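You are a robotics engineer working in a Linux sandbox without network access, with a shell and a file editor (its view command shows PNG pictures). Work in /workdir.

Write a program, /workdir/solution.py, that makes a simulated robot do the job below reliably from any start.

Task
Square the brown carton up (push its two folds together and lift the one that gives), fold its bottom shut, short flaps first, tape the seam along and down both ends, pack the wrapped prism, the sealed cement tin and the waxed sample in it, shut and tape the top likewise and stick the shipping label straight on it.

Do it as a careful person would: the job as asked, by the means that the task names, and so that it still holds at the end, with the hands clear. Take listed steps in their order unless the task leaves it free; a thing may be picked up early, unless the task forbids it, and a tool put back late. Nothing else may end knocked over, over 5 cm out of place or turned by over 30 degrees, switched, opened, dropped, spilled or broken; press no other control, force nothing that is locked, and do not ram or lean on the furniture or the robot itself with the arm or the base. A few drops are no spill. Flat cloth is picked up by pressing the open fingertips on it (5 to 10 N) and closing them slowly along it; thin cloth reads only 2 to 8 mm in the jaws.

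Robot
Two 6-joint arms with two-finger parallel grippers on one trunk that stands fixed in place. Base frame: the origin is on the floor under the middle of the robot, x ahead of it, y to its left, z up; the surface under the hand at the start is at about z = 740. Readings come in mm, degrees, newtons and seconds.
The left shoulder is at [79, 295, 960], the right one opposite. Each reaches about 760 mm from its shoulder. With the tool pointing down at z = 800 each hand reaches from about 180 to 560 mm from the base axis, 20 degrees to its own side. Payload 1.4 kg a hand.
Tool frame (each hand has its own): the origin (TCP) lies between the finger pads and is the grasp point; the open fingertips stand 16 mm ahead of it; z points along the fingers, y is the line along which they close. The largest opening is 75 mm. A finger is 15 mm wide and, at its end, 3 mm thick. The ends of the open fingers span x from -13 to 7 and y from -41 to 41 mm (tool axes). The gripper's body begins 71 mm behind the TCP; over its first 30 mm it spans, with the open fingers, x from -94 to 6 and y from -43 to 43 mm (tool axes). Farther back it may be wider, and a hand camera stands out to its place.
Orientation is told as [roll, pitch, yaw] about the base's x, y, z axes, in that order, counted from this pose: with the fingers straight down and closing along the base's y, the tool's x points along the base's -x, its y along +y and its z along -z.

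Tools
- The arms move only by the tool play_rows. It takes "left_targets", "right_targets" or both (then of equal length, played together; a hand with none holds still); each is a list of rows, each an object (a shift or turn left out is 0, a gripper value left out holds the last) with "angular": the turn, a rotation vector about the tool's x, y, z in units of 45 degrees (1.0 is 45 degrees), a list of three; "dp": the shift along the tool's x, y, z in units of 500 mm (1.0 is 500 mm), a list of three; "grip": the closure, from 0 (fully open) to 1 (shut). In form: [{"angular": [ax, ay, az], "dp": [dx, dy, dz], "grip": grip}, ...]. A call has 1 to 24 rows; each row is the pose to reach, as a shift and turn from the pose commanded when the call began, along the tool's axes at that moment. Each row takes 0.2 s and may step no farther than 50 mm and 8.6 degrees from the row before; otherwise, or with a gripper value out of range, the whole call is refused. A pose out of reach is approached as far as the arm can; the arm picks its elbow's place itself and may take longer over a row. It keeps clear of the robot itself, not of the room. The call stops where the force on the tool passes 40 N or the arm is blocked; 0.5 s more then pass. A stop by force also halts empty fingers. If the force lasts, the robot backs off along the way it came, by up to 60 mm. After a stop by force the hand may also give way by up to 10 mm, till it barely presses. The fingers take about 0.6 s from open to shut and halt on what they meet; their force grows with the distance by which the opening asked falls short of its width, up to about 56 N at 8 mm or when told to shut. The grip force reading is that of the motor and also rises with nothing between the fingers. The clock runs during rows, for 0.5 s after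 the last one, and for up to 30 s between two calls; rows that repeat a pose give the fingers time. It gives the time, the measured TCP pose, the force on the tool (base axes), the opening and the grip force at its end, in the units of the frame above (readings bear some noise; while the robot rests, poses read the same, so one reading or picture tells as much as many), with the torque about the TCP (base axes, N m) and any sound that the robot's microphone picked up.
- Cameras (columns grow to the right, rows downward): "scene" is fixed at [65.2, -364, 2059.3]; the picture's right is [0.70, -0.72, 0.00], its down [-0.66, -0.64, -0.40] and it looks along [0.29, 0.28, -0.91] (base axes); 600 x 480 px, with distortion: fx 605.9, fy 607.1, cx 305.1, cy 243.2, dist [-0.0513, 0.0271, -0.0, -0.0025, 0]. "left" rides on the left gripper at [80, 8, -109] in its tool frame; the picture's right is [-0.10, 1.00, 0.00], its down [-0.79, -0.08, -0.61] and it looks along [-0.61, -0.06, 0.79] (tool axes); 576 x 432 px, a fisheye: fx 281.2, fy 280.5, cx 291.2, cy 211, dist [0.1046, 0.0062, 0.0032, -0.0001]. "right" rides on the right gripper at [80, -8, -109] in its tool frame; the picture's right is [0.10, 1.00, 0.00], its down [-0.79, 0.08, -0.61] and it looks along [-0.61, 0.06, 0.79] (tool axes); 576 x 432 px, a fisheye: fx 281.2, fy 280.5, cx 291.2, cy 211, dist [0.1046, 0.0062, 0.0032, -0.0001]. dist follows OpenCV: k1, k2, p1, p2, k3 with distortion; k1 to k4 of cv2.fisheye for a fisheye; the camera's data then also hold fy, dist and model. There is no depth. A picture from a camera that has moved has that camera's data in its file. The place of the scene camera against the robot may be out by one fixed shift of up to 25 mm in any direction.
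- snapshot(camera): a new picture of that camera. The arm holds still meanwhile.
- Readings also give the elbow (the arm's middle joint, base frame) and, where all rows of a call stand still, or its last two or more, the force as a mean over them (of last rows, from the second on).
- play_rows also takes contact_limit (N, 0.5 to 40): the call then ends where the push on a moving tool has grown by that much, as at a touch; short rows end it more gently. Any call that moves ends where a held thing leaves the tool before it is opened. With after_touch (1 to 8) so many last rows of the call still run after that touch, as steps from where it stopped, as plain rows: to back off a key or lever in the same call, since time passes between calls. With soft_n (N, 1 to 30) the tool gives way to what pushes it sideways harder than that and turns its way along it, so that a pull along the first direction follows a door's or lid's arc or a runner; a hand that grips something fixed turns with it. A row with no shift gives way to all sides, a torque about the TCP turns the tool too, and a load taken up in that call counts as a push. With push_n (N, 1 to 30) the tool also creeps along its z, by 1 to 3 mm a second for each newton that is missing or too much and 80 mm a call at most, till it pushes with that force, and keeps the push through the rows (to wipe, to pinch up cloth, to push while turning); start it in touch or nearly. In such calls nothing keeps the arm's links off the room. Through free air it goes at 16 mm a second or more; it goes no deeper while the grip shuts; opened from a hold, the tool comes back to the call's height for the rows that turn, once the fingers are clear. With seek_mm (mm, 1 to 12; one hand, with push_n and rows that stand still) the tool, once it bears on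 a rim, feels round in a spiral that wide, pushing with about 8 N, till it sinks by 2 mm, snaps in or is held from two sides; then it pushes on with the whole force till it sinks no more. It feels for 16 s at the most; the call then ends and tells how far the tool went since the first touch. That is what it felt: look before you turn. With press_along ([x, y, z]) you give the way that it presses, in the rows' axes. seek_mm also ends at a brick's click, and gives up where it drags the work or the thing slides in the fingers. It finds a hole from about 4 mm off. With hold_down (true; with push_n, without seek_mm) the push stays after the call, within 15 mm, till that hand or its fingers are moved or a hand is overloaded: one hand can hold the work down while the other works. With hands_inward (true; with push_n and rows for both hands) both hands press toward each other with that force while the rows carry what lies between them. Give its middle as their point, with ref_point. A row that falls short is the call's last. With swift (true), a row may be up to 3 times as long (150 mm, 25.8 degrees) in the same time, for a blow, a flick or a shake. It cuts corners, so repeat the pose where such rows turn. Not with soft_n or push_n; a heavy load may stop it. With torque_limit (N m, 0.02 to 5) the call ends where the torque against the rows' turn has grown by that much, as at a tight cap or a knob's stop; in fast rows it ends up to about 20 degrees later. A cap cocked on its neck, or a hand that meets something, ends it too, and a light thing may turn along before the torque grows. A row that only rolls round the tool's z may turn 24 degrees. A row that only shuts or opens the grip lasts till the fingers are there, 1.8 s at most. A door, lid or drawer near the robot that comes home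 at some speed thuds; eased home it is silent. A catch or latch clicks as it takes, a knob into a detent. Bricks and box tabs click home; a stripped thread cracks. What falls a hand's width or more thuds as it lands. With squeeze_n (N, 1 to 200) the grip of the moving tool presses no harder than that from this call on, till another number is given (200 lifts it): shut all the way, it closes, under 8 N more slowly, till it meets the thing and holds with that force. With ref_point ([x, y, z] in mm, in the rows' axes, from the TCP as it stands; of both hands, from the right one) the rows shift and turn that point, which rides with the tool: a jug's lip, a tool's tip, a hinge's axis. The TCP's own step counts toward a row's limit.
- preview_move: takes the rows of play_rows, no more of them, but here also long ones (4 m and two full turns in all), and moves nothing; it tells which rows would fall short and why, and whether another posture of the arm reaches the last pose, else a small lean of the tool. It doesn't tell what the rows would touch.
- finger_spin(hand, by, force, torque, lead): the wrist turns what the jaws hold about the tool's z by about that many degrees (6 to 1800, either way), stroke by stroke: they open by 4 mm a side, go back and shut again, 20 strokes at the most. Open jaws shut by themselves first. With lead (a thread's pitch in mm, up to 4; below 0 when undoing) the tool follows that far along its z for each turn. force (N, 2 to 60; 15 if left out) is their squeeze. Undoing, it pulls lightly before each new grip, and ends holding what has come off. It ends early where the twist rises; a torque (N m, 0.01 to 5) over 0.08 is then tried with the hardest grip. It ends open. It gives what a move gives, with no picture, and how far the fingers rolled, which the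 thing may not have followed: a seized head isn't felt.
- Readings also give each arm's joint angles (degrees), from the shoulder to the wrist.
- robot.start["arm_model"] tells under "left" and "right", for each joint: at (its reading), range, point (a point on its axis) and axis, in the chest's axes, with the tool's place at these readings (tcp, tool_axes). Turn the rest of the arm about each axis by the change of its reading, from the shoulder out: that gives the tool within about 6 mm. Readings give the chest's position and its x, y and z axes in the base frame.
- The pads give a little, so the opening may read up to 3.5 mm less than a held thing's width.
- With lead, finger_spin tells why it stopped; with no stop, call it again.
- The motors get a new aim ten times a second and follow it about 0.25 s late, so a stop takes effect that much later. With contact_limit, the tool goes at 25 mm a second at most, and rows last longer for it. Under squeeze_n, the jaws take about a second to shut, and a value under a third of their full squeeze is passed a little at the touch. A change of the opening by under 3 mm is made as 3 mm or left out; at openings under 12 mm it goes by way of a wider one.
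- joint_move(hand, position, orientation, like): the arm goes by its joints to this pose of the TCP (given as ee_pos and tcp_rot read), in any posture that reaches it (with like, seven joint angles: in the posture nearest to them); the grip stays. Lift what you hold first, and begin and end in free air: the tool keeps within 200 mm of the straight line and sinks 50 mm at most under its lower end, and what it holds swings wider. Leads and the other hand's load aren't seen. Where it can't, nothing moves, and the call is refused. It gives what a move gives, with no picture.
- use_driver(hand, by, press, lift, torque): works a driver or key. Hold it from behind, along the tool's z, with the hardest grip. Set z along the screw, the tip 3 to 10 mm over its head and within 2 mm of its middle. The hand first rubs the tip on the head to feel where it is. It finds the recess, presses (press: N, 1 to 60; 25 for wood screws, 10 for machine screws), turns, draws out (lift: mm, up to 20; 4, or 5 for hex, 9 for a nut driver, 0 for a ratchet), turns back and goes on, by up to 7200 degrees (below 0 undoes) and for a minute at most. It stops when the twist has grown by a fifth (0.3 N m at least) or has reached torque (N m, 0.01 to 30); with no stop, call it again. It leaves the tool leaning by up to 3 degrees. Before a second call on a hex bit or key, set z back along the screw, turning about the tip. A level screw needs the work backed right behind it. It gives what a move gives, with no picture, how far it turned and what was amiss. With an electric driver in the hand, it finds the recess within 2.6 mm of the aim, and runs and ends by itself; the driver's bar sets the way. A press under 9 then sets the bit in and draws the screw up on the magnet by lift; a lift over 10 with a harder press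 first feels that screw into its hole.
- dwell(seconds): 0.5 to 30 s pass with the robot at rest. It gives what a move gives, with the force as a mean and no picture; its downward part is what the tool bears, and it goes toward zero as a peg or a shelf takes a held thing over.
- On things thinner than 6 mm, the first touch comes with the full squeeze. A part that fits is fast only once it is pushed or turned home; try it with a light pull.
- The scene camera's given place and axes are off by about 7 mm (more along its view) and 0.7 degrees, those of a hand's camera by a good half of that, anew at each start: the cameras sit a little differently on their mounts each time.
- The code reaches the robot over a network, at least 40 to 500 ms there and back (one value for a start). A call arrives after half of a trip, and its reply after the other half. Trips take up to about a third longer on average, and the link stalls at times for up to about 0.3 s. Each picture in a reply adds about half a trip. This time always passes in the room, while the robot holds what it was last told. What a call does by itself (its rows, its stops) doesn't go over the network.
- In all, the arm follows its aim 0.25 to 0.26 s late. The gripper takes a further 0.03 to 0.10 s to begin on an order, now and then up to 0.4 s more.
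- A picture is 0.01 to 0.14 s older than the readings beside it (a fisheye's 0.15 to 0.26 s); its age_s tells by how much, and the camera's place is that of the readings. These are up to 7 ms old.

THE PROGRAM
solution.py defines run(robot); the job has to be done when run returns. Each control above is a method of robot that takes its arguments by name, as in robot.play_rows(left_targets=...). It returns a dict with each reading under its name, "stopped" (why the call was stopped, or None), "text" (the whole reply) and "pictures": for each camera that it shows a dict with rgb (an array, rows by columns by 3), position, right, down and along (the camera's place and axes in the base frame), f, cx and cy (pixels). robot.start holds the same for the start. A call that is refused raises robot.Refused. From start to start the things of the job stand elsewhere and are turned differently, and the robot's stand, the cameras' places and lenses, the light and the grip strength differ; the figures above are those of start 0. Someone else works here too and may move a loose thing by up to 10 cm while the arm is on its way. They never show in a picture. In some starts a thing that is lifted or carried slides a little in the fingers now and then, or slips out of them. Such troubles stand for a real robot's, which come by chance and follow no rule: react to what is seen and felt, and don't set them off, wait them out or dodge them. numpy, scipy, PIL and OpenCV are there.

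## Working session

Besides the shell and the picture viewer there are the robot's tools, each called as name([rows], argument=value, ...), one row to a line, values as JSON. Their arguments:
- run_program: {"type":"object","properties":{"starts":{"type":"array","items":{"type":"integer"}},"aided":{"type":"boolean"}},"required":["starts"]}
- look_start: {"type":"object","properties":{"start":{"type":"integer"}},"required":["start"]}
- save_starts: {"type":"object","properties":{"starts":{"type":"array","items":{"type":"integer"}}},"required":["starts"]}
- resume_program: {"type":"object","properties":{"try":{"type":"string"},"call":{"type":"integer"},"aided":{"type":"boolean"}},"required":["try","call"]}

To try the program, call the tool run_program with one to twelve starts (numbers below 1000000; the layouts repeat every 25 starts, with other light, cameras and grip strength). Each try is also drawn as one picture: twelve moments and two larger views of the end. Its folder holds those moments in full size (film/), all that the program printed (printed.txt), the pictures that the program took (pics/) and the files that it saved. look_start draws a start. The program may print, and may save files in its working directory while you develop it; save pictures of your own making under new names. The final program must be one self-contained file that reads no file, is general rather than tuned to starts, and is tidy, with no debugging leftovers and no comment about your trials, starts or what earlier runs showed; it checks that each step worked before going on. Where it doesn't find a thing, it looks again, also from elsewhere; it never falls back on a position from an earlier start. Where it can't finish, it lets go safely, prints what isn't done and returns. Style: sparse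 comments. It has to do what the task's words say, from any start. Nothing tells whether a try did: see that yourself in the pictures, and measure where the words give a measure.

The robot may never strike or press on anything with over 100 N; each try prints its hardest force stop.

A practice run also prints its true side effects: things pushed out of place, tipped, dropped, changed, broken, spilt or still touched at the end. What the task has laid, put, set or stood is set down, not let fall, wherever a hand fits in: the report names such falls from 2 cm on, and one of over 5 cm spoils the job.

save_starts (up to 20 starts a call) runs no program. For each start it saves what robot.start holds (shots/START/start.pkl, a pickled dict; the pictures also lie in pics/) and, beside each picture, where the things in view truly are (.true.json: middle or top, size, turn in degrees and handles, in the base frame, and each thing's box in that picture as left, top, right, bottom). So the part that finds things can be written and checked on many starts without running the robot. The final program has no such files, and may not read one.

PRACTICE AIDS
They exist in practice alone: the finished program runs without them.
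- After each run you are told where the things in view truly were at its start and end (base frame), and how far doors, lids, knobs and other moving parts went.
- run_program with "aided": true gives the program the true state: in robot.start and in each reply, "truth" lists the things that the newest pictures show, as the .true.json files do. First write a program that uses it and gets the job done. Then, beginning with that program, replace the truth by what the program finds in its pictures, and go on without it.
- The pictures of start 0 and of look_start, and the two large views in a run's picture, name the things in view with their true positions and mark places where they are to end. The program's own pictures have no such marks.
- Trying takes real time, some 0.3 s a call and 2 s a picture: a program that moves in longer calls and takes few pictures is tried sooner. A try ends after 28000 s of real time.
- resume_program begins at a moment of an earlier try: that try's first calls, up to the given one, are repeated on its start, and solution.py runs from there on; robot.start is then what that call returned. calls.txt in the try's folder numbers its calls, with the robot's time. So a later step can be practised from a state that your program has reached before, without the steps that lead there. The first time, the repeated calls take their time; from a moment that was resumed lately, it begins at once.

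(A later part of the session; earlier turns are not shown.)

```bash
cd /workdir && ls && ls runs/143_start132 runs/143_start132/film && cat runs/143_start132/printed.txt
```

```text
__pycache__
brief.sh
crop.py
dev.py
dry.py
dryall.sh
ed.py
ends.sh
exp
final.sh
final_candidate_1.py
final_candidate_2.py
final_candidate_3.py
lay
mk.sh
mont.py
old
pics
py.sh
runs
shots
show.sh
solution.py
src
start0
v
zoom.py
runs/143_start132:
calls.txt
film
film.png
pics
printed.txt
solution.py

runs/143_start132/film:
00_0s.png
01_73s.png
02_205s.png
03_355s.png
04_511s.png
05_642s.png
06_783s.png
07_873s.png
08_946s.png
09_992s.png
10_1045s.png
11_1095s.png
setback: the right hand has slipped off the fold
setback: the carton has not turned over
setback: the carton has not turned over
setback: the carton has not turned over
setback: the carton has not turned over
setback: the carton has not turned over
setback: the carton has not turned over
setback: the carton has not turned over
setback: the carton has not turned over
setback: the carton has not turned over
not done: turning the carton over, packing the prism, packing the tin, packing the sample, folding the short top flaps, folding the long top flaps, taping the top, sticking the label on, putting the tape gun back
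```

```bash
cd /workdir && cat src/60_square.py
```

```text
def prod(C, hand, s, z, tilt, opening):
    """Pose of a hand that leans outward, the outer corner of its upper fingertip at (s, z) across the lying carton."""
    R = C[:3, :3] @ ry(SIDE[hand] * tilt) @ axes(-UP, x=(0, -1, 0))
    return place(apply(C, (s, 0, z)), R, (-3, -SIDE[hand] * np.sign(R[:, 1] @ C[:3, 0]) * (opening / 2 + 3), 16))


def stop_at(C, s=-110, lift=0):
    return prod(C, "left", s, CARD + lift, 35, 0)


def rising(C, corner, opening=12.6):
    """Pose of the right hand at the fold that gives: a fingertip in the crease or, with wide jaws, the fold between them."""
    s, z = (66, 10) if opening > 20 else (101, CARD)
    return prod(C, "right", s + WIDTH * cosd(corner), z + WIDTH * sind(corner), 30 - corner / 10, opening)


def squaring_cost(rig, C, things):
    poses = {"left": [stop_at(C, -121, 25), stop_at(C, -121), stop_at(C, -150, 60)], "right": [rising(C, a) for a in (3, 30, 60, 90, 120, 147)]}
    corners = np.vstack(Blank.solids(135)["card"])
    swept = wire(((tuple(corners.min(0) + (10, 0, 60)), tuple(corners.max(0) + (0, 0, 45))),))
    tight = room(moved(C, swept), things)
    lying = squared(C, 90)
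    return total_of(lambda: 3 * max(0, 20 - tight) + max(0, 30 - rig.inland(apply(C, (-121, 0, 0)))) if tight > 5 else math.inf,
                    lambda: sum(choose(rig, h, [(0, poses[h], h)], things, 5, clear=20)[0] for h in HANDS),
                    lambda: min(100, standing_up(rig, lying, lying.T, lying.at(C[0, 3] + 15, C[1, 3], heading(C)), things)[0] / 2))


def squared(C, corner):
    return Carton(C @ pose((WIDTH / 2 * cosd(corner), 0, HALF[1]), rx(90)), OPEN)


def square(rig):
    """Pushes the two folds together, lifts the one that gives, and folds the carton over so that it rests square."""
    blank = rig.carton
    if blank.corner == 0:
        position(rig, squaring_cost, [(430, -90, -92)], dragging, 10)
    if blank.corner < 78:
        make_room(rig, [blank.T], Box(blank.T, (-178, -45, 0), (345, 95, 40)), Box(blank.T, (-160, -RIM - 5, 0), (-110, RIM + 5, 40)))
        push_folds(rig, blank.T, blank.corner)
        rig.review()
    require(blank.corner > 78, "the carton has not come square")
    rig.carton = squared(blank.T, blank.corner)


def clamp_flat(rig, C, opening):
    """Slides a fingertip of each hand over the table against the folds, pushes hard, and lifts the right one."""
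    most = min(34, 28 + 3 * rig.carton.tries)
    rig.carton.tries += 1
    keys = [(0, 11, 0, 0, 4, 0, 4), (2, 11, 0, 0, 4, 0, 4), (10, 0, 0, 16, 3, 16, 2), (14, 0, 0, 16, 3, 16, 2),
            (17, 0, 0, 14, 15, 16, 0), (25, 0, 22, 0.65 * most, 15, most, -1)]
    steps = np.column_stack([np.interp(range(28), [key[0] for key in keys], column) for column in np.transpose(keys)[1:]])
    left, right, higher = rig.arm["left"], rig.arm["right"], 0.0
    for part in (steps[:14], steps[14:]):
        rig.run({"left": [stop_at(C, -110 - off, higher) for off in part[:, 0]],
                 "right": [prod(C, "right", 260 + off, opening / 2 + 3 + lift, 30, opening) for off, lift in part[:, :2]]},
                push={h: [-SIDE[h] * C[:3, 0] * inward - UP * down for inward, down in part[:, k:k + 2]] for h, k in zip(HANDS, (2, 4))}, rest=0)
        log("   clamp", *[f"{ints((a.now - a.goal)[:3, 3] @ C[:3, :3])} F {ints(a.force @ C[:3, :3])} |" for a in (left, right)])  # dev
        require(left.miss < 25, "the left hand has missed its fold")
        higher = np.clip((left.now - left.goal)[2, 3], 0, 8)
    corner = math.degrees(math.asin(np.clip((apply(right.now, TIP)[2] - TABLE) / WIDTH, 0.2, 0.8)))
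    way = between(right.goal, rising(C, corner, opening), 14)
    rig.run({"right": way}, push={"right": list(np.linspace(-C[:3, 0] * most, raising_force(C, corner), len(way) + 1)[1:])}, rest=0)
    return corner


def diagonal(corner):
    return math.hypot(LENGTH + WIDTH * cosd(corner), WIDTH * sind(corner))


def raising_force(C, corner, newtons=None):
    """A push from the rising fold toward the other one; unless given, as hard as it takes to raise it."""
    newtons = np.interp(corner, (12, 20, 35, 60, 90), (20, 15, 11, 8, 6)) if newtons is None else newtons
    return -unit(C[:3, 0] * (LENGTH + WIDTH * cosd(corner)) + UP * WIDTH * sind(corner)) * newtons


def push_folds(rig, C, corner):
    right, across, push = rig.arm["right"], C[:3, 0], functools.partial(raising_force, C)
    opening = 45 if corner else (12.6, 14, 11.3)[rig.carton.tries % 3]

    def swing(corners, forces, rest=0):
        rig.run({"right": [rising(C, a, opening) for a in corners]}, push={"right": forces}, rest=rest)
        trace(rig, f"swing {corners[-1]:.0f} {ints((right.now - right.goal)[:3, 3] @ C[:3, :3])}")  # dev

    def apart():
        tips = [apply(arm.now, TIP) + FLEX * arm.force for arm in rig.arm.values()]
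        return norm(tips[0] - tips[1])

    def give_up(corner, complaint):
        corners = np.arange(corner, max(5, corner - 65), -4)
        swing(corners, [push(a, force) for a, force in zip(corners, np.linspace(5, 0, len(corners)))])
        raise Trouble(complaint)

    start = shifted(rising(C, corner * 0.9, opening), across * 16) if corner else prod(C, "right", 271, opening / 2 + 3, 30, opening)
    rig.travel("left", stop_at(C, -121, 25), rig.things(), opening=0)
    rig.travel("right", shifted(start, UP * 30), rig.things(), opening=opening)
    rig.watch(*HANDS)
    rig.trim(*HANDS)
    rig.go_both(stop_at(C, -121), start, mm=5)
    if corner:
        rig.go("left", stop_at(C), mm=4)
        rig.run({"left": [stop_at(C)]}, push={"left": across * 6 - UP * 15})
        swing([corner] * 4, [push(corner, force) for force in (0, 2, 4, 6)])
    else:
        corner = clamp_flat(rig, C, opening)
    trace(rig, f"pushed {corner:.0f}")  # dev
    for corners in filter(len, (np.arange(max(corner, low), high, 3) for low, high in ((0, 48), (48, 68), (68, 90)))):
        swing(corners, [push(a) for a in corners])
        log("   apart", round(apart() - diagonal(corners[-1])))  # dev
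        if apart() - diagonal(corners[-1]) > 20:
            give_up(corners[-1], "the carton has not opened")
    require(right.miss < 35, "the fold has got away from the right hand")
    swing((91, 93, 95), [push(90, 5) - UP * force for force in (3, 7, 10)], 1)
    rig.carton.open_to(90)
    if (right.now - right.goal)[2, 3] < -12:
        give_up(90, "the right hand has slipped off the fold")
    rig.run({"left": [stop_at(C)] * 2}, push={"left": [across * 2 - UP * 10, UP * 0]})
    rig.go("left", stop_at(C, -150, 60), mm=25)
    rig.park("left")
    corners = np.arange(99, 142, 3)
    swing(corners, [-across * np.interp(a, (100, 125), (2.5, 0)) - UP * np.interp(a, (100, 120, 140), (11, 8, 7)) for a in corners], 2)
    rig.call("dwell", seconds=8)
    corners = np.arange(136, 87, -4)
    swing(corners, [-UP * np.interp(a, (100, 140), (0, 4)) for a in corners], 2)
    rig.go("right", shifted(rising(C, 85), across * 40 + UP * 40))


def tipping(rig, B, things):
    """Holds the carton, shut side up, between two fingertips and lays it on its far end."""
    goal, dice = grounded(B @ pose((15, 0, 0), ry(90)), top=LID), rig.dice()

    @functools.lru_cache(maxsize=None)
    def track(t):
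        return shifted(grounded(blend(B, goal, t), top=LID), UP * 10 * sind(180 * t))

    def hold(h, leans, roll, t):
        inward = SIDE[h] * B[:3, 1]
        lean = (leans[0] + t * (leans[1] - leans[0])) @ (np.cross(UP, inward), UP)
        R = rotvec(lean) @ rotvec(B[:3, 1] * (roll + 95 * t)) @ axes(inward, x=UP)
        return tip_on(apply(track(t), (-25, -SIDE[h] * HALF[1], 15)), R, inward)

    def options(h):
        bodies = {t: [carton_body(track(t), top=LID)] for t in np.linspace(0, 1, 5)}
        for _ in range(400):
            ahead = np.clip(dice.uniform(-10, 33) + dice.normal(0, 5, 2), -10, 33)
            way = functools.partial(hold, h, [vec(dice.uniform(4, 13), -SIDE[h] * a) for a in ahead], dice.uniform(0, 360))
            yield np.abs(ahead).max() / 6, zip(map(way, bodies), bodies.values()), way

    def at(h, t, lift, off):
        return shifted(ways[h](t), UP * lift - SIDE[h] * B[:3, 1] * off)

    def play(steps, rest=1):
        """Steps are (time along the track, lift, distance from the wall, share of the squeeze)."""
        rig.run({h: [at(h, *step[:3]) for step in steps] for h in HANDS}, rest=rest,
                push={h: [SIDE[h] * B[:3, 1] * 7 * step[3] for step in steps] for h in HANDS})
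        trace(rig, "tip")  # dev

    def move():
        for h in HANDS:
            rig.travel(h, at(h, 0, 0, 20), rig.things(), opening=0)
        rig.watch()
        rig.trim(*HANDS)
        rig.guesses = [goal]
        play([(0, 0, off, 0) for off in (15, 10, 6, 3, 0, -2)] + [(0, 0, -2, k / 4) for k in range(1, 5)])
        play([(0, lift, -2, 1) for lift in (5, 12, 20, 25)] + [(t, 25, -2, 1) for t in np.linspace(0, 1, 22)], rest=2)
        play([(1, lift, -2, 1) for lift in (20, 14, 9, 5, 2, 0, -3)] + [(1, -3, -2, k / 4) for k in (3, 2, 1, 0)]
             + [(1, 0, off, 0) for off in (3, 8, 15, 25)])
        rig.carton.T, rig.guesses = goal, [B]

    cost, ways = choose_pair(rig, options, things)
    return cost, ways and move


def tipping_cost(rig, B, things):
    return tipping(rig, B, things)[0]


def tip_over(rig):
    if rig.carton.T[2, 2] > 0.9:
        position(rig, tipping_cost, [(460, -80, -25)], dragging, 60)
        make_room(rig, [rig.carton.T], carton_body(rig.carton.T @ pose((15, 0, -15), ry(90)), RIM + 15, LID + 15))
        move = tipping(rig, rig.carton.T, rig.things(rig.carton))[1]
        require(move, "no hold for turning the carton over")
        move()
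        rig.review()
    require(rig.carton.T[2, 2] < 0.1, "the carton has not turned over")
    rig.carton = Carton(rig.carton.T @ pose(R=ry(180)), SHUT)
```

```bash
cd /workdir && cat src/48_things.py
```

```text
LENGTH, WIDTH, HEIGHT, FLAP, CARD = 220.0, 150.0, 101.0, 76.0, 3.5
HALF = vec(LENGTH / 2 + CARD, WIDTH / 2 + CARD, HEIGHT / 2)
RIM = HEIGHT / 2 + FLAP
LID = HEIGHT / 2 + CARD / 2
SIDES = [vec(1, 0, 0), vec(-1, 0, 0), vec(0, 1, 0), vec(0, -1, 0)]
OPEN, SHUT = (0, 0, 0, 0), (90, 90, 90, 90)


def on_table(x, y, yaw, height=0.0):
    return pose((x, y, TABLE + height), rz(yaw))


def heading(T):
    return atan2d(T[1, 0], T[0, 0])


def block(low, high):
    return np.array(list(itertools.product(*zip(low, high))), float)


def cylinder(x, y, radius, low, high):
    return np.array([(x + radius * cosd(a), y + radius * sind(a), z) for a in range(0, 360, 15) for z in (low, high)])


def slab(section, half):
    return np.array([(x, y, z) for x, z in section for y in (-half, half)], float)


def flap_frame(B, end, side, angle):
    """A flap's pose: its origin in the middle of its crease, z along it to its edge, x out of its outer face."""
    out = UP * end
    at = side * (HALF - CARD / 2) + out * (HEIGHT / 2 - 0.5 - CARD * abs(side[0]))
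    return B @ pose(at, axes(out * cosd(angle) - side * sind(angle), x=side * cosd(angle) + out * sind(angle)))


def flap_plates(B, end, angles=OPEN, thick=CARD):
    return [Box(flap_frame(B, end, side, angle), (-thick / 2, -half, 0), (thick / 2, half, FLAP))
            for side, angle, half in zip(SIDES, angles, (72, 72, 107, 107))]


def wall_plates(B):
    return [Box(B, side * (HALF - CARD) - HALF * (1 - abs(side)), side * HALF + HALF * (1 - abs(side))) for side in SIDES]


def carton_body(B, bottom=RIM, top=RIM):
    return Box(B, (-HALF[0], -HALF[1], -bottom), (HALF[0], HALF[1], top))


def grounded(B, bottom=RIM, top=RIM):
    """The carton's pose, raised or lowered till it touches the table."""
    low = np.abs(B[2, :2]) @ HALF[:2] + max(B[2, 2] * bottom, -B[2, 2] * top)
    return pose((B[0, 3], B[1, 3], TABLE + low), B[:3, :3])


@functools.lru_cache(maxsize=None)
def wire(boxes):
    """Points along the edges of boxes, as balls."""
    ends = [(a, b) for box in boxes for a, b in itertools.combinations(block(*box), 2) if np.count_nonzero(a - b) == 1]
    return np.pad(np.vstack([np.linspace(a, b, 2 + int(norm(a - b) / 25)) for a, b in ends]), ((0, 0), (0, 1)))


class Thing:
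    """Something on the table. `looks` gives its convex solids by colour, `hint` the colour to search for, `period` its symmetry."""

    T, loose, height, period, middle, main_parts = None, True, 0, 360, vec(0, 0, 0), 1

    def at(self, x, y, yaw):
        return on_table(x, y, yaw, self.height)

    def stances(self):
        """The ways in which it may rest on the table."""
        return [self.at(0, 0, 0)]

    def fills(self, opening):
        """Whether jaws that have shut to this opening hold it."""
        return abs(opening - self.width + 1) < 5

    def body(self, T=None):
        return [Box(self.T if T is None else T, *box) for box in self.boxes]

    def distance(self, T, other):
        """How far from another thing it would be at the pose T."""
        return min(room(moved(T, wire(self.boxes)), other.body()), room(moved(other.T, wire(other.boxes)), self.body(T)))


class Blank(Thing):
    """The carton till it is square. Its origin lies under the middle of its lowest wall; the top flaps point along +y."""

    name, hint, weight, middle, main_parts = "carton", "card", 1.5, vec(75, 0, 0), 4

    def __init__(self, corner=0):
        self.tries = 0
        self.open_to(corner)

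    @staticmethod
    def solids(corner):
        if corner < 6:
            walls = [(-110, 0), (110, 0), (260, 5), (260, 13), (40, 13), (-110, 7)]
            short = [(-107, 0), (110, 0), (257, 6), (257, 13), (40, 12), (-107, 6)]
            return {"card": [slab(walls, HEIGHT / 2), slab(short, RIM - 4),
                             block((-107, -RIM, 0), (107, RIM, CARD)), block((43, -RIM, 9), (257, RIM, 13))]}
        x, rise = LENGTH / 2 + CARD * sind(corner), vec(WIDTH * cosd(corner), WIDTH * sind(corner) + 2 * CARD)
        folds = np.array([(-x, 0), (x, 0), (x, 0) + rise, (-x, 0) + rise])
        inner = folds + (rise / 2 - folds) * 0.04
        return {"card": [slab([folds[k - 1], folds[k], inner[k], inner[k - 1]], RIM - 4 * (1 - k % 2)) for k in range(4)]}

    def open_to(self, corner):
        self.corner, self.looks = corner, self.solids(corner)
        corners = np.vstack(self.looks["card"])
        self.boxes = ((tuple(corners.min(0)), tuple(corners.max(0))),)


class Carton(Thing):
    """The squared carton: x along it, z out of the end that is being worked on. `upper` holds that end's flap angles."""

    name, hint, period, main_parts, tapings = "carton", "card", 180, 8, 0

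    def __init__(self, T, lower):
        self.T, self.lower, self.weight = T, lower, Blank.weight
        self.height = self.bottom = RIM if lower == OPEN else LID
        self.fold(OPEN)

    def solids(self, upper):
        plates = wall_plates(pose()) + flap_plates(pose(), 1, upper) + flap_plates(pose(), -1, self.lower)
        return {"card": [block(-p.half, p.half) @ p.R.T + p.mid for p in plates]}

    def stances(self):
        return [grounded(pose(R=R), self.bottom, self.top) for R in (rx(0), rx(90), rx(-90), ry(90), ry(-90))]

    def fold(self, upper):
        self.upper, self.looks, self.top = upper, self.solids(upper), LID + (RIM - LID) * cosd(min(upper))
        self.boxes = (((-HALF[0], -HALF[1], -self.bottom), (HALF[0], HALF[1], self.top)),)


class Item(Thing):
    """A thing to be packed. Its pose is that of its middle; `patch` is the area of its top that has the hint's colour."""

    height, tries, crown = 20, 0, vec(0, 0, 20)

    def __init__(self, slot, name, colour, hint, patch, length, width, weight):
        self.slot, self.name, self.hint, self.patch, self.width, self.weight = slot, name, hint, patch, width, weight
        self.period, reach = 180 * (length > width), (length - width) / 2
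        self.boxes = (((-length / 2, -width / 2, -20), (length / 2, width / 2, 20)),)
        self.looks = {colour: [block(*self.boxes[0]) if self.period else cylinder(0, 0, width / 2, -20, 20)]}
        self.balls = np.array([(x, 0, 0, width / 2) for x in np.linspace(-reach, reach, 1 + int(reach / 10))])
        self.tilts, self.packed = (-8, 0, 8, 15) if self.period else (-40, -28, -14, 0, 8, 16, 28), False

    def body(self, T=None):
        T = self.T if T is None else T
        return super().body(T) if self.period else [Drum(T[:2, 3], self.width / 2, T[2, 3] + 20)]

    def fills(self, opening):
        """Leaning jaws take the prism by its edges; a round item that lies on its rim may be held by its faces or aslant."""
        return 35 < opening < (self.width + 8 if self.period else math.hypot(self.width, 2 * self.height))

    @staticmethod
    def grasp(tilt, turn=0.0, lean=0.0):
        return place((0, 0, 11), rz(turn) @ rx(lean) @ ry(-tilt) @ axes(-UP, x=(1, 0, 0)), (-3, 0, 5))

    def grasps(self, tilts=(20, 0, -20, -35, -50), leans=(0, -14, 14)):
        return [(abs(tilt) / 10 + abs(lean), self.grasp(tilt, turn, lean))
                for tilt in tilts for turn in range(0, 360, self.period or 20) for lean in (leans if self.period else [0])]


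class Gun(Thing):
    """The tape gun. Its origin is in the handle, x points toward the roller, z up as it lies."""

    name, hint, height, width, weight, middle = "tape gun", "red", 29, 22, 4.2, vec(115, 15, 0)
    looks = {"red": [block((-59, -11, -16), (72, 11, 16)), cylinder(128, 26, 38, 24, 25)]}
    boxes = (((-60, -12, -29), (75, 12, 17)), ((72, -30, -29), (184, 82, 29)), ((180, -48, -29), (248, 10, 29)))
    balls = np.array([(x, 0, 0, 19) for x in (-50, -20, 10, 40, 65)]
                     + [(128 + 30 * cosd(t), 26 + 30 * sind(t), 0, 33) for t in range(0, 360, 45)]
                     + [(x, y, z, 15) for x, y in ((236, -35), (215, -20), (190, -15)) for z in (-15, 15)], float)
    crown, home = vec(128, 26, 25), None

    @staticmethod
    def grasp(tilt):
        """The hold for taping, with the camera over the roll."""
        return pose((55, 0, -8), ry(-tilt) @ axes(-UP, x=(1, 0, 0)))

    @staticmethod
    def grasps():
        ways = [(0, 18 - tilt / 2, tilt, -1) for tilt in (0, 15, 30, 40)] + [(8, 18 + 1.5 * tilt, tilt, -1) for tilt in (-15, -30)]
        ways += [(6, 35 + min(0, 2 * tilt), tilt, 1) for tilt in (-25, 0, 20)]
        return [(fee + abs(tilt) / 8 + abs(lean), pose((x, 0, -4), rx(lean) @ ry(-tilt) @ axes(-UP, x=(side, 0, 0))))
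                for fee, x, tilt, side in ways for lean in (0, -13, 13, -26, 26)]


class Feeder(Thing):
    """Its origin is the middle of the label, whose free end points along -y."""

    name, hint, height = "label feeder", "white", 75
    looks = {"white": [block((-38, -57, -0.2), (38, 57, 0))], "dark": [block((-60, -25, -75), (60, 85, -1))]}
    boxes = (((-60, -33, -75), (60, 85, 0)), ((-38, -57, -2), (38, -30, 1)))

    def show_label(self, there):
        self.hint = "white" if there else "dark"
        self.looks = {colour: Feeder.looks[colour] for colour in (self.hint, "dark")}


class Label(Thing):
    """The label once it is off the feeder. In the hand, its origin is the held end and it hangs along +y."""

    name, hint, period, width, weight, grasp = "label", "paper", 180, 0.4, 0.0, None
    looks = {"paper": [block((-57, -38, -0.2), (57, 38, 0))]}
    balls = np.array([(0, 30, -5, 45), (0, 75, -35, 55)], float)


class Leaflet(Thing):
    name, hint = "leaflet", "white"
    looks = {"white": [np.array([(x, y, z) for x in (-210, 210) for y, z in ((-96, 2), (-94, 0), (51, 264), (53, 262))], float)]}
    boxes = (((-210, -97, 0), (210, 97, 90)), ((-210, -47, 0), (210, 97, 180)), ((-210, 3, 0), (210, 97, 265)))
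```

View /workdir/runs/143_start132/film.png

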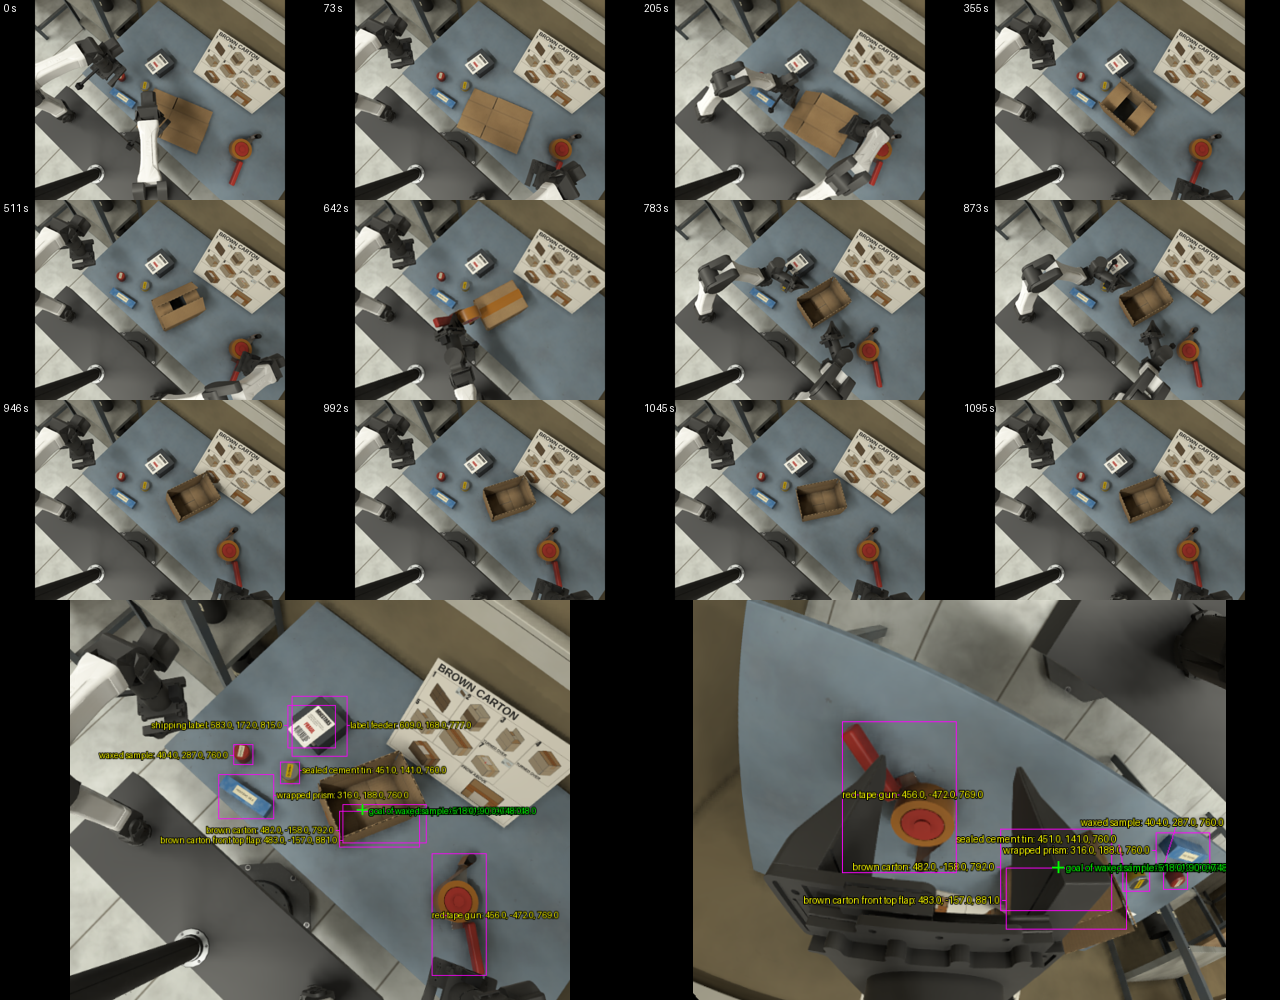

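```bash
cd /workdir && ls runs/143_start132/pics | grep png | wc -l && grep -n "snapshot" runs/143_start132/calls.txt | tail -90 | cut -c1-90 | head -50; ls runs/143_start132/pics | grep png | tail -80 | tr '\n' ' '; cat dev.py
```

```text
142
154:154 401.1 s snapshot
155:155 401.7 s snapshot
156:156 402.2 s snapshot
158:158 409.1 s snapshot
159:159 409.7 s snapshot
163:163 421.1 s snapshot
164:164 421.7 s snapshot
178:178 461.2 s snapshot
179:179 461.8 s snapshot
180:180 462.4 s snapshot
183:183 471.8 s snapshot
184:184 472.4 s snapshot
196:196 505.1 s snapshot
197:197 505.7 s snapshot
198:198 506.2 s snapshot
200:200 511.0 s snapshot
201:201 511.5 s snapshot
208:208 524.4 s snapshot
209:209 524.9 s snapshot
212:212 533.5 s snapshot
213:213 534.2 s snapshot
219:219 547.8 s snapshot
220:220 548.4 s snapshot
234:234 577.0 s snapshot
242:242 599.0 s snapshot
248:248 611.0 s snapshot
268:268 667.9 s snapshot
269:269 668.4 s snapshot
270:270 669.1 s snapshot
272:272 674.3 s snapshot
276:276 691.1 s snapshot
284:284 718.4 s snapshot
285:285 719.0 s snapshot
286:286 719.5 s snapshot
290:290 725.1 s snapshot
291:291 725.6 s snapshot
292:292 726.2 s snapshot
295:295 738.1 s snapshot
303:303 764.3 s snapshot
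304:304 764.9 s snapshot
305:305 765.5 s snapshot
309:309 770.8 s snapshot
310:310 771.4 s snapshot
311:311 771.9 s snapshot
314:314 783.4 s snapshot
321:321 808.5 s snapshot
322:322 809.1 s snapshot
323:323 809.6 s snapshot
327:327 815.1 s snapshot
328:328 815.6 s snapshot
212_scene.png 213_left.png 226_scene.png 227_left.png 228_right.png 230_scene.png 231_right.png 238_scene.png 239_right.png 242_scene.png 243_right.png 249_scene.png 250_left.png 264_right.png 273_right.png 280_right.png 301_scene.png 302_left.png 303_right.png 305_left.png 309_scene.png 317_scene.png 318_left.png 319_right.png 323_scene.png 324_left.png 325_right.png 328_scene.png 336_scene.png 337_left.png 338_right.png 342_scene.png 343_left.png 344_right.png 347_scene.png 354_scene.png 355_left.png 356_right.png 360_scene.png 361_left.png 362_right.png 365_scene.png 373_scene.png 374_left.png 375_right.png 379_scene.png 380_left.png 381_right.png 384_scene.png 391_scene.png 392_left.png 393_right.png 397_scene.png 398_left.png 399_right.png 402_scene.png 411_scene.png 412_left.png 413_right.png 417_scene.png 418_left.png 419_right.png 422_scene.png 430_scene.png 431_left.png 432_right.png 436_scene.png 437_left.png 438_right.png 441_scene.png 449_scene.png 450_left.png 451_right.png 455_scene.png 456_left.png 457_right.png 460_scene.png 469_scene.png 470_left.png 471_right.png import pickle,json,glob,os,sys,time
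DEV={}
def log(*a): print(*a)
def dev_reply(*a): pass
dev_view=dev_reach=dev_moved=dev_found=trace=dev_reply
for _f in sorted(glob.glob('/workdir/src/[1-8]*.py')): exec(compile(open(_f).read(),_f,'exec'))
exec(open('/workdir/exp/common.py').read())
from PIL import Image
np.set_printoptions(precision=1,suppress=True,linewidth=200)
def load_view(png):
    d=json.load(open(png[:-4]+'.json')); d['rgb']=np.array(Image.open(png).convert('RGB')); return View(d)
def start_truth(s):
    T={}
    for c in ['scene','left','right']:
        for t in json.load(open(f'/workdir/shots/{s}/pics/000_{c}.true.json'))['things']: T[t['name']]=t
    return T
def tile(ims,cols,out):
    h=max(i.shape[0] for i in ims); w=max(i.shape[1] for i in ims)
    M=np.zeros((h*((len(ims)+cols-1)//cols),w*cols,3),np.uint8)
    for k,i in enumerate(ims): M[(k//cols)*h:(k//cols)*h+i.shape[0],(k%cols)*w:(k%cols)*w+i.shape[1]]=i
    Image.fromarray(M).save(out)
class FakeRobot:
    Refused=RuntimeError
    def __init__(s,n): s.start=pickle.load(open(f'/workdir/shots/{n}/start.pkl','rb'))
def load_views(run):
    out=[]
    if os.path.exists(f'/workdir/runs/{run}/views.z'):
        D=pickle.loads(zlib.decompress(open(f'/workdir/runs/{run}/views.z','rb').read())); F=sorted((f for f in glob.glob(f'/workdir/runs/{run}/pics/*.png')),key=lambda f:int(os.path.basename(f).split('_')[0]))[-len(D):]
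        for d,f in zip(D,F):
            v=Lazy.__new__(Lazy); v.__dict__.update(d); v.file=f; v.clear=v.clear.astype(np.float32)/255; assert v.camera in f; out.append(v)
        return out
    for d in pickle.load(open(f'/workdir/runs/{run}/views.pkl','rb')):
        v=View.__new__(View); v.__dict__.update(d); out.append(v)
    return out
def gaze(v,target,width,size=420,up=(0,0,1),marks=()):
    """undistorted look at target, `width` mm wide"""
    o=v.T[:3,3]; a=unit(np.asarray(target,float)-o); r=unit(np.cross(a,up)); d=np.cross(a,r)
    s=(np.arange(size)/size-.5)*width; P=np.asarray(target,float)+s[None,:,None]*r+s[:,None,None]*d
    im=cv2.remap(v.rgb,v.project(P).astype(np.float32),None,cv2.INTER_CUBIC)
    for m in marks:
        w=m-o; w=w*((np.asarray(target)-o)@a)/(w@a); cv2.circle(im,(int((w@r/width+.5)*size),int((w@d/width+.5)*size)),1,(0,255,0),-1)
    return im
def bright(im,g=0.7): return (255*(im/255.)**g).astype(np.uint8)
def last_run(): return sorted(os.listdir('/workdir/runs'),key=lambda r:int(r.split('_')[0]))[-1]
def prep(V,rig=None,tints=None):
    """gives old stored views their masks and tints"""
    rig=rig or Rig(FakeRobot(20))
    for v in V:
        v.shares={}
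        if not hasattr(v,'clear'):
            T=v.T; B={h:a.bulk(v.joints[h],v.openings[h]).balls for h,a in rig.arm.items()}
            if v.camera!='scene': B[v.camera]=moved(T@inv(rig.arm[v.camera].at(v.joints[v.camera])@v.mount),B[v.camera])
            v.hide(np.vstack(list(B.values())))
    tints=tints or {c:table_tone([v for v in V if v.camera==c][:6]) for c in {v.camera for v in V}}
    for v in V: v.tints=tints
    return V
def draw_edges(v,looks,reach=5,im=None,k=2):
    im=cv2.resize(v.rgb,None,fx=k,fy=k) if im is None else im
    for c,S in looks.items():
        w,n=silhouette(S,v.T[:3,3],8)
        if not len(w): continue
        p=w@np.vstack(S); sh,good,out=edges(v,c,p,n,reach)
        for q,s,g in zip(v.project(p),sh,good): cv2.circle(im,tuple(int(x) for x in np.clip((q+.5)*k,-9,9999)),1,(0,255,0) if g else (255,0,0) if s else (0,0,255),-1)
    return im
class Lazy(View):
    def rgb(s): return np.array(Image.open(s.file).convert('RGB'))
def rig_of(v):
    rig=Cell(FakeRobot(20)); thaw(rig,v.state); return rig

def state(n,k=None):
    rig=Cell(FakeRobot(20)); thaw(rig,open(f'/workdir/lay/{n}.pkl' if k is None else f'/tmp/st_{n}_{k}.pkl' if isinstance(n,int) else f'/workdir/runs/{n}/mark{k}.pkl','rb').read()); return rig
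def plan_view(rig,title='',S=3.5):
    im=np.full((int(800/S),int(1400/S),3),255,np.uint8); P=lambda p:np.array([(650-p[...,1])/S,(900-p[...,0])/S]).T.astype(np.int32)
    for x in range(200,900,100): cv2.line(im,P(vec(x,650)),P(vec(x,-750)),(215,215,215) if x!=500 else (150,150,150))
    for y in range(-700,700,100): cv2.line(im,P(vec(100,y)),P(vec(900,y)),(215,215,215) if y else (150,150,150))
    cv2.polylines(im,[P(rig.table[:,0])],True,(0,0,255))
    for t in rig.loose():
        for b in t.boxes: cv2.polylines(im,[cv2.convexHull(P(apply(t.T,block(*b))))],True,(200,0,0))
    cv2.putText(im,str(title),(2,14),0,.5,(0,0,0)); return im
def grid(f,xs,ys,hs):
    print('    ',*[f'{y:7d}' for y in ys])
    for x in xs:
        print(f'{x:4d}',*[(lambda c,h:f'{min(c,999):3.0f}/{h:<3d}'[:7] if c<1e9 else '   .   ')(*min((f(x,y,h),abs(h)) for h in hs)) for y in ys])
```

```bash
cd /workdir && cat src/55_cell.py
```

```text
WORK_SPACE = np.array(list(itertools.product(range(340, 581, 80), range(-300, 101, 100), (TABLE, TABLE + 125, TABLE + 250))))
LOW_THINGS = Box(pose(), (0, -900, 0), (900, 900, TABLE + 60))


def close(thing, T, mm, degrees):
    shift, turn = gap(thing.T, T)
    return shift < mm and (turn < degrees or not thing.period)


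def parking(hand, swing):
    """Where a hand waits with its arm swung outward by so many degrees, its camera toward the work."""
    yaw = min(40 if hand == "left" else 20, 90 - swing)
    return pose(arm_base(hand) + rz(-SIDE[hand] * swing) @ (260, 0, 35), rz(SIDE[hand] * yaw) @ DOWN_AXES)


def hidden(points, eye, balls):
    """The share of the points that the balls hide from the eye."""
    rays, to = points - eye, balls[:, :3] - eye
    return (rays @ to.T > np.outer(np.linalg.norm(rays, axis=1), np.sqrt(np.maximum((to ** 2).sum(1) - (balls[:, 3] + 8) ** 2, 0)))).any(1).mean()


class Cell(Rig):
    """The robot, and what it knows of the things before it."""

    def __init__(self, robot):
        super().__init__(robot)
        self.carton, self.leaflet, self.gun, self.feeder, self.label = Blank(), Leaflet(), Gun(), Feeder(), Label()
        self.items = [Item(0, "wrapped prism", "blue", "blue", 4000, 160, 40, 4.5),
                      Item(1, "sealed cement tin", "warm", "yellow", 500, 54, 54, 1.4),
                      Item(2, "waxed sample", "red", "red", 1800, 50, 50, 1.4)]
        self.table, self.guesses = None, []
        self.packer = self.tin_end = None
        self.parks = {"left": parking("left", 22), "right": parking("right", 30)}
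        self.setbacks = 0

    def dice(self):
        """Random numbers that repeat, so that a plan found once is found again, until something goes wrong."""
        return np.random.default_rng(self.setbacks)

    def loose(self, *but):
        return [t for t in (self.carton, self.leaflet, self.gun, self.feeder, *self.items) if t.loose and t.T is not None and t not in but]

    def things(self, *but):
        return [body for thing in self.loose(*but) for body in thing.body()]

    def inland(self, point):
        """How far a point lies inside the table's edge."""
        return cv2.pointPolygonTest(self.table, (float(point[0]), float(point[1])), True)

    def park(self, *hands):
        away = [h for h in hands or HANDS if max(gap(self.arm[h].goal, self.parks[h])) > 5]
        for h in sorted(away, key=lambda h: -self.arm[h].goal[2, 3]):
            self.travel(h, self.parks[h], self.things(), opening=None if self.arm[h].held else 75)

    def clear_view(self, scene):
        """Chooses a parking place for the right hand that leaves the work in the scene camera's view."""
        arm, eye = self.arm["right"], scene.T[:3, 3]

        def cost(swing):
            balls = arm.bulk(arm.solve(parking("right", swing))[0]).balls
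            gun = 0 if self.gun.T is None else hidden(apply(self.gun.T, Gun.balls[:, :3]), eye, balls)
            return swing + 400 * hidden(WORK_SPACE, eye, balls) + 120 * gun

        self.parks["right"] = parking("right", min(range(30, 106, 15), key=cost))

    def overview(self):
        self.park()
        return [self.look(camera) for camera in ("scene", *HANDS)]

    def outlooks(self, views, thing):
        """These views, then more and more from other places."""
        yield views
        spots = [("left", 480, 150), ("right", 480, -500), ("right", 520, -200), ("left", 620, -50), ("left", 550, 350)]
        if thing.T is not None:
            x, y, _ = apply(thing.T, thing.middle)
            spots = sorted(spots + [(HANDS[int(y < 0)], x, y)], key=lambda spot: math.dist(spot[1:], (x, y)))
        for hand, x, y in spots:
            closer = self.peek(hand, (x, y, TABLE), vec(x - 150, y, TABLE + 380))
            if closer:
                yield [self.look("scene")] + closer
                yield closer

    def peek(self, hand, target, eye):
        """The view, if there is one, of a hand's camera from near the eye."""
        self.park(self.other(hand).hand)
        things = self.things() + [LOW_THINGS]
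        q = viewing_posture(self, hand, target, eye, things)
        if q is None:
            return []
        self.travel(hand, q, things, rest=2)
        return [self.look(hand)]

    def find(self, thing, views, *guesses):
        """Looks for a thing where it may be, then all over the table, then from elsewhere."""
        best = (0.0, None)
        for k, views in enumerate(self.outlooks(views, thing)):
            views = past(views, thing, self.loose(thing))
            score, T = likeliest(track(thing, views, T) for T in (*guesses, thing.T) if T is not None)
            if score < 0.5:
                score, T = likeliest([(score, T)] + [discover(thing, S, views, self.table, self.loose(thing)) for S in thing.stances()])
            dev_found(self, thing, score, T)  # dev
            best = likeliest([best, (score, T)])
            if best[0] > 0.5 - 0.01 * k or (best[0] > 0.4 and thing.T is not None and close(thing, best[1], 8, 4)):
                thing.T = best[1]
                return
        raise Trouble(f"the {thing.name} is not to be found")

    def follow_things(self, views, *but):
        """Takes note of the things that have been moved, and names them."""
        names = []
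        for thing in self.loose(*but):
            middle = apply(thing.T, thing.middle)
            steep = past([view for view in views if not view.fisheye or unit(view.T[:3, 3] - middle)[2] > 0.6], thing, self.loose(thing))
            if steep and shows(thing, steep, thing.T) > 0.35:
                score, T = track(thing, steep, thing.T)
                sure = score > 0.55 or (thing is self.carton and score > max(0.3, 2 * refine(thing, steep, thing.T, 99)[0]))
                if sure and not close(thing, T, 12 if thing is self.carton else 20, 7):
                    dev_found(self, thing, score, T, "MOVED")  # dev
                    thing.T = T
                    names.append(thing.name)
        return names

    def find_carton(self, views):
        """As it lies or in one of the guessed poses; till it is square, also how far it stands open."""
        carton = self.carton
        if isinstance(carton, Blank) and carton.T is not None:
            carton.open_to(corner_of(carton, views))
        self.find(carton, views, *self.guesses)
        self.guesses = []
        if abs(wrap(heading(carton.T) + 80)) > 90 if carton.T[2, 2] > 0.9 else carton.T[0, 2] > 0 and carton.upper == carton.lower:
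            carton.T = turned(carton.T, rz(180), apply(carton.T, carton.middle))

    def review(self):
        """Parks the hands and looks at everything again."""
        views = self.overview()
        self.find_carton(views)
        self.follow_things(views, self.carton)
        return views

    def watch(self, *hands):
        """Before a hand closes in: makes sure that nothing has been moved while it was on its way."""
        names = self.follow_things([self.look(camera) for camera in ("scene", *hands)])
        require(not names, "found elsewhere than expected: " + ", ".join(names))

    def sight(self, hand, thing):
        """A thing's pose as the hand's own camera sees it, which leaves out the error of that arm."""
        views = [self.look("scene"), self.look(hand)]
        names = self.follow_things(views[:1])
        views = past(views, thing, self.loose(thing))
        score, T = track(thing, views[1:], thing.T)
        dev_found(self, thing, score, T, "own")  # dev
        if score < 0.45:
            score, T = refine(thing, views, thing.T, 99)
        require(not names and score > 0.35 and close(thing, T, 28, 12), f"the {(names + [thing.name])[0]} is not where it was")
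        return T

    def calibrate(self):
        """Learns the errors of the arms and cameras from pictures of the flat carton."""
        for h in HANDS:
            self.resync(h)
        self.go_both(*self.parks.values(), mm=40, opening=dict.fromkeys(HANDS, 75))
        self.clear_view(View(self.robot.start["pictures"]["scene"]))
        views = self.overview()
        self.tints.update({view.camera: table_tone([view]) for view in views})
        self.table = table_outline(views[:1], [])
        self.find(self.leaflet, views[:1])
        self.find_carton(views[:1])
        things, before = self.things() + [LOW_THINGS], self.carton.T
        for h in HANDS:
            for q in survey_postures(self, h, apply(before, self.carton.middle), things):
                self.travel(h, q, things, rest=2)
                views.append(self.look(h))
            self.travel(h, self.parks[h], things)
        self.find(self.carton, [self.look("scene")])
        require(close(self.carton, before, 4, 2), "the carton has been moved")
        self.tints.update({h: table_tone([view for view in views if view.camera == h]) for h in HANDS})
        misfit = adjust(self, views, self.carton)
        log("misfit", round(misfit, 2))  # dev
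        require(misfit < 1.5, "the pictures of the carton do not agree")
        self.table = table_outline(views, [apply(self.carton.T, [(x, 0, 0) for x in (-100, 250)])])

    def look_inside(self, item, views=()):
        """Takes note if the item is seen in the carton."""
        B = self.carton.T
        x, y = np.meshgrid(np.arange(-105, 106, 3), np.arange(-70, 71, 3))
        points = np.column_stack([x.ravel(), y.ravel(), np.zeros(x.size)])
        for hand in (None, *HANDS):
            for view in self.peek(hand, B[:3, 3], apply(B, (SIDE[hand] * 70, -20, 330))) if hand else views:
                eye, px = apply(inv(B), view.T[:3, 3]), view.project(apply(B, points))
                through_top = (np.abs(points + (eye - points) * RIM / eye[2])[:, :2] < HALF[:2]).all(1)
                log("   inside", item.name, hand, round(9 * view.sample(px, share(view, item.hint))[through_top].sum()))  # dev
                if 9 * view.sample(px, share(view, item.hint))[through_top].sum() > item.patch / 3:
                    item.loose, item.packed = False, True
                    self.carton.weight += item.weight
                    return

    def survey(self):
        views = self.overview()
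        self.find_carton(views)
        for thing in (self.leaflet, self.gun, self.feeder, *self.items[::-1]):
            if thing in self.items and thing.loose and thing.tries and track(thing, views, thing.T)[0] < 0.5:
                self.look_inside(thing)
            if thing.loose:
                self.find(thing, views)
        if self.gun.home is None:
            self.gun.home = self.gun.T
            self.clear_view(views[0])
            self.packer = "left" if self.inland((450, 260)) > 45 else "right"
            self.tin_end = -SIDE[self.packer]
```

```bash
cd /workdir && cat > /tmp/a.py <<'E'
from PIL import Image
import numpy as np
R='/workdir/runs/143_start132/pics/'
F=['301_scene','309_scene','317_scene','323_scene','318_left','319_right']
ims=[Image.open(R+f+'.png').convert('RGB').resize((450,360)) for f in F]
M=Image.new('RGB',(1350,720))
for k,i in enumerate(ims): M.paste(i,((k%3)*450,(k//3)*360))
M.save('/workdir/v/a.png')
E
python3 /tmp/a.py; sed -n 274,287p runs/143_start132/calls.txt | cut -c1-120
```

```text
274 685.3 s play_rows
275 690.7 s play_rows
276 691.1 s snapshot
277 692.9 s play_rows
278 696.0 s play_rows
279 699.8 s play_rows
280 703.5 s play_rows
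281 707.7 s play_rows
282 712.2 s play_rows
283 718.0 s play_rows
284 718.4 s snapshot
285 719.0 s snapshot
286 719.5 s snapshot
287 721.6 s play_rows
```

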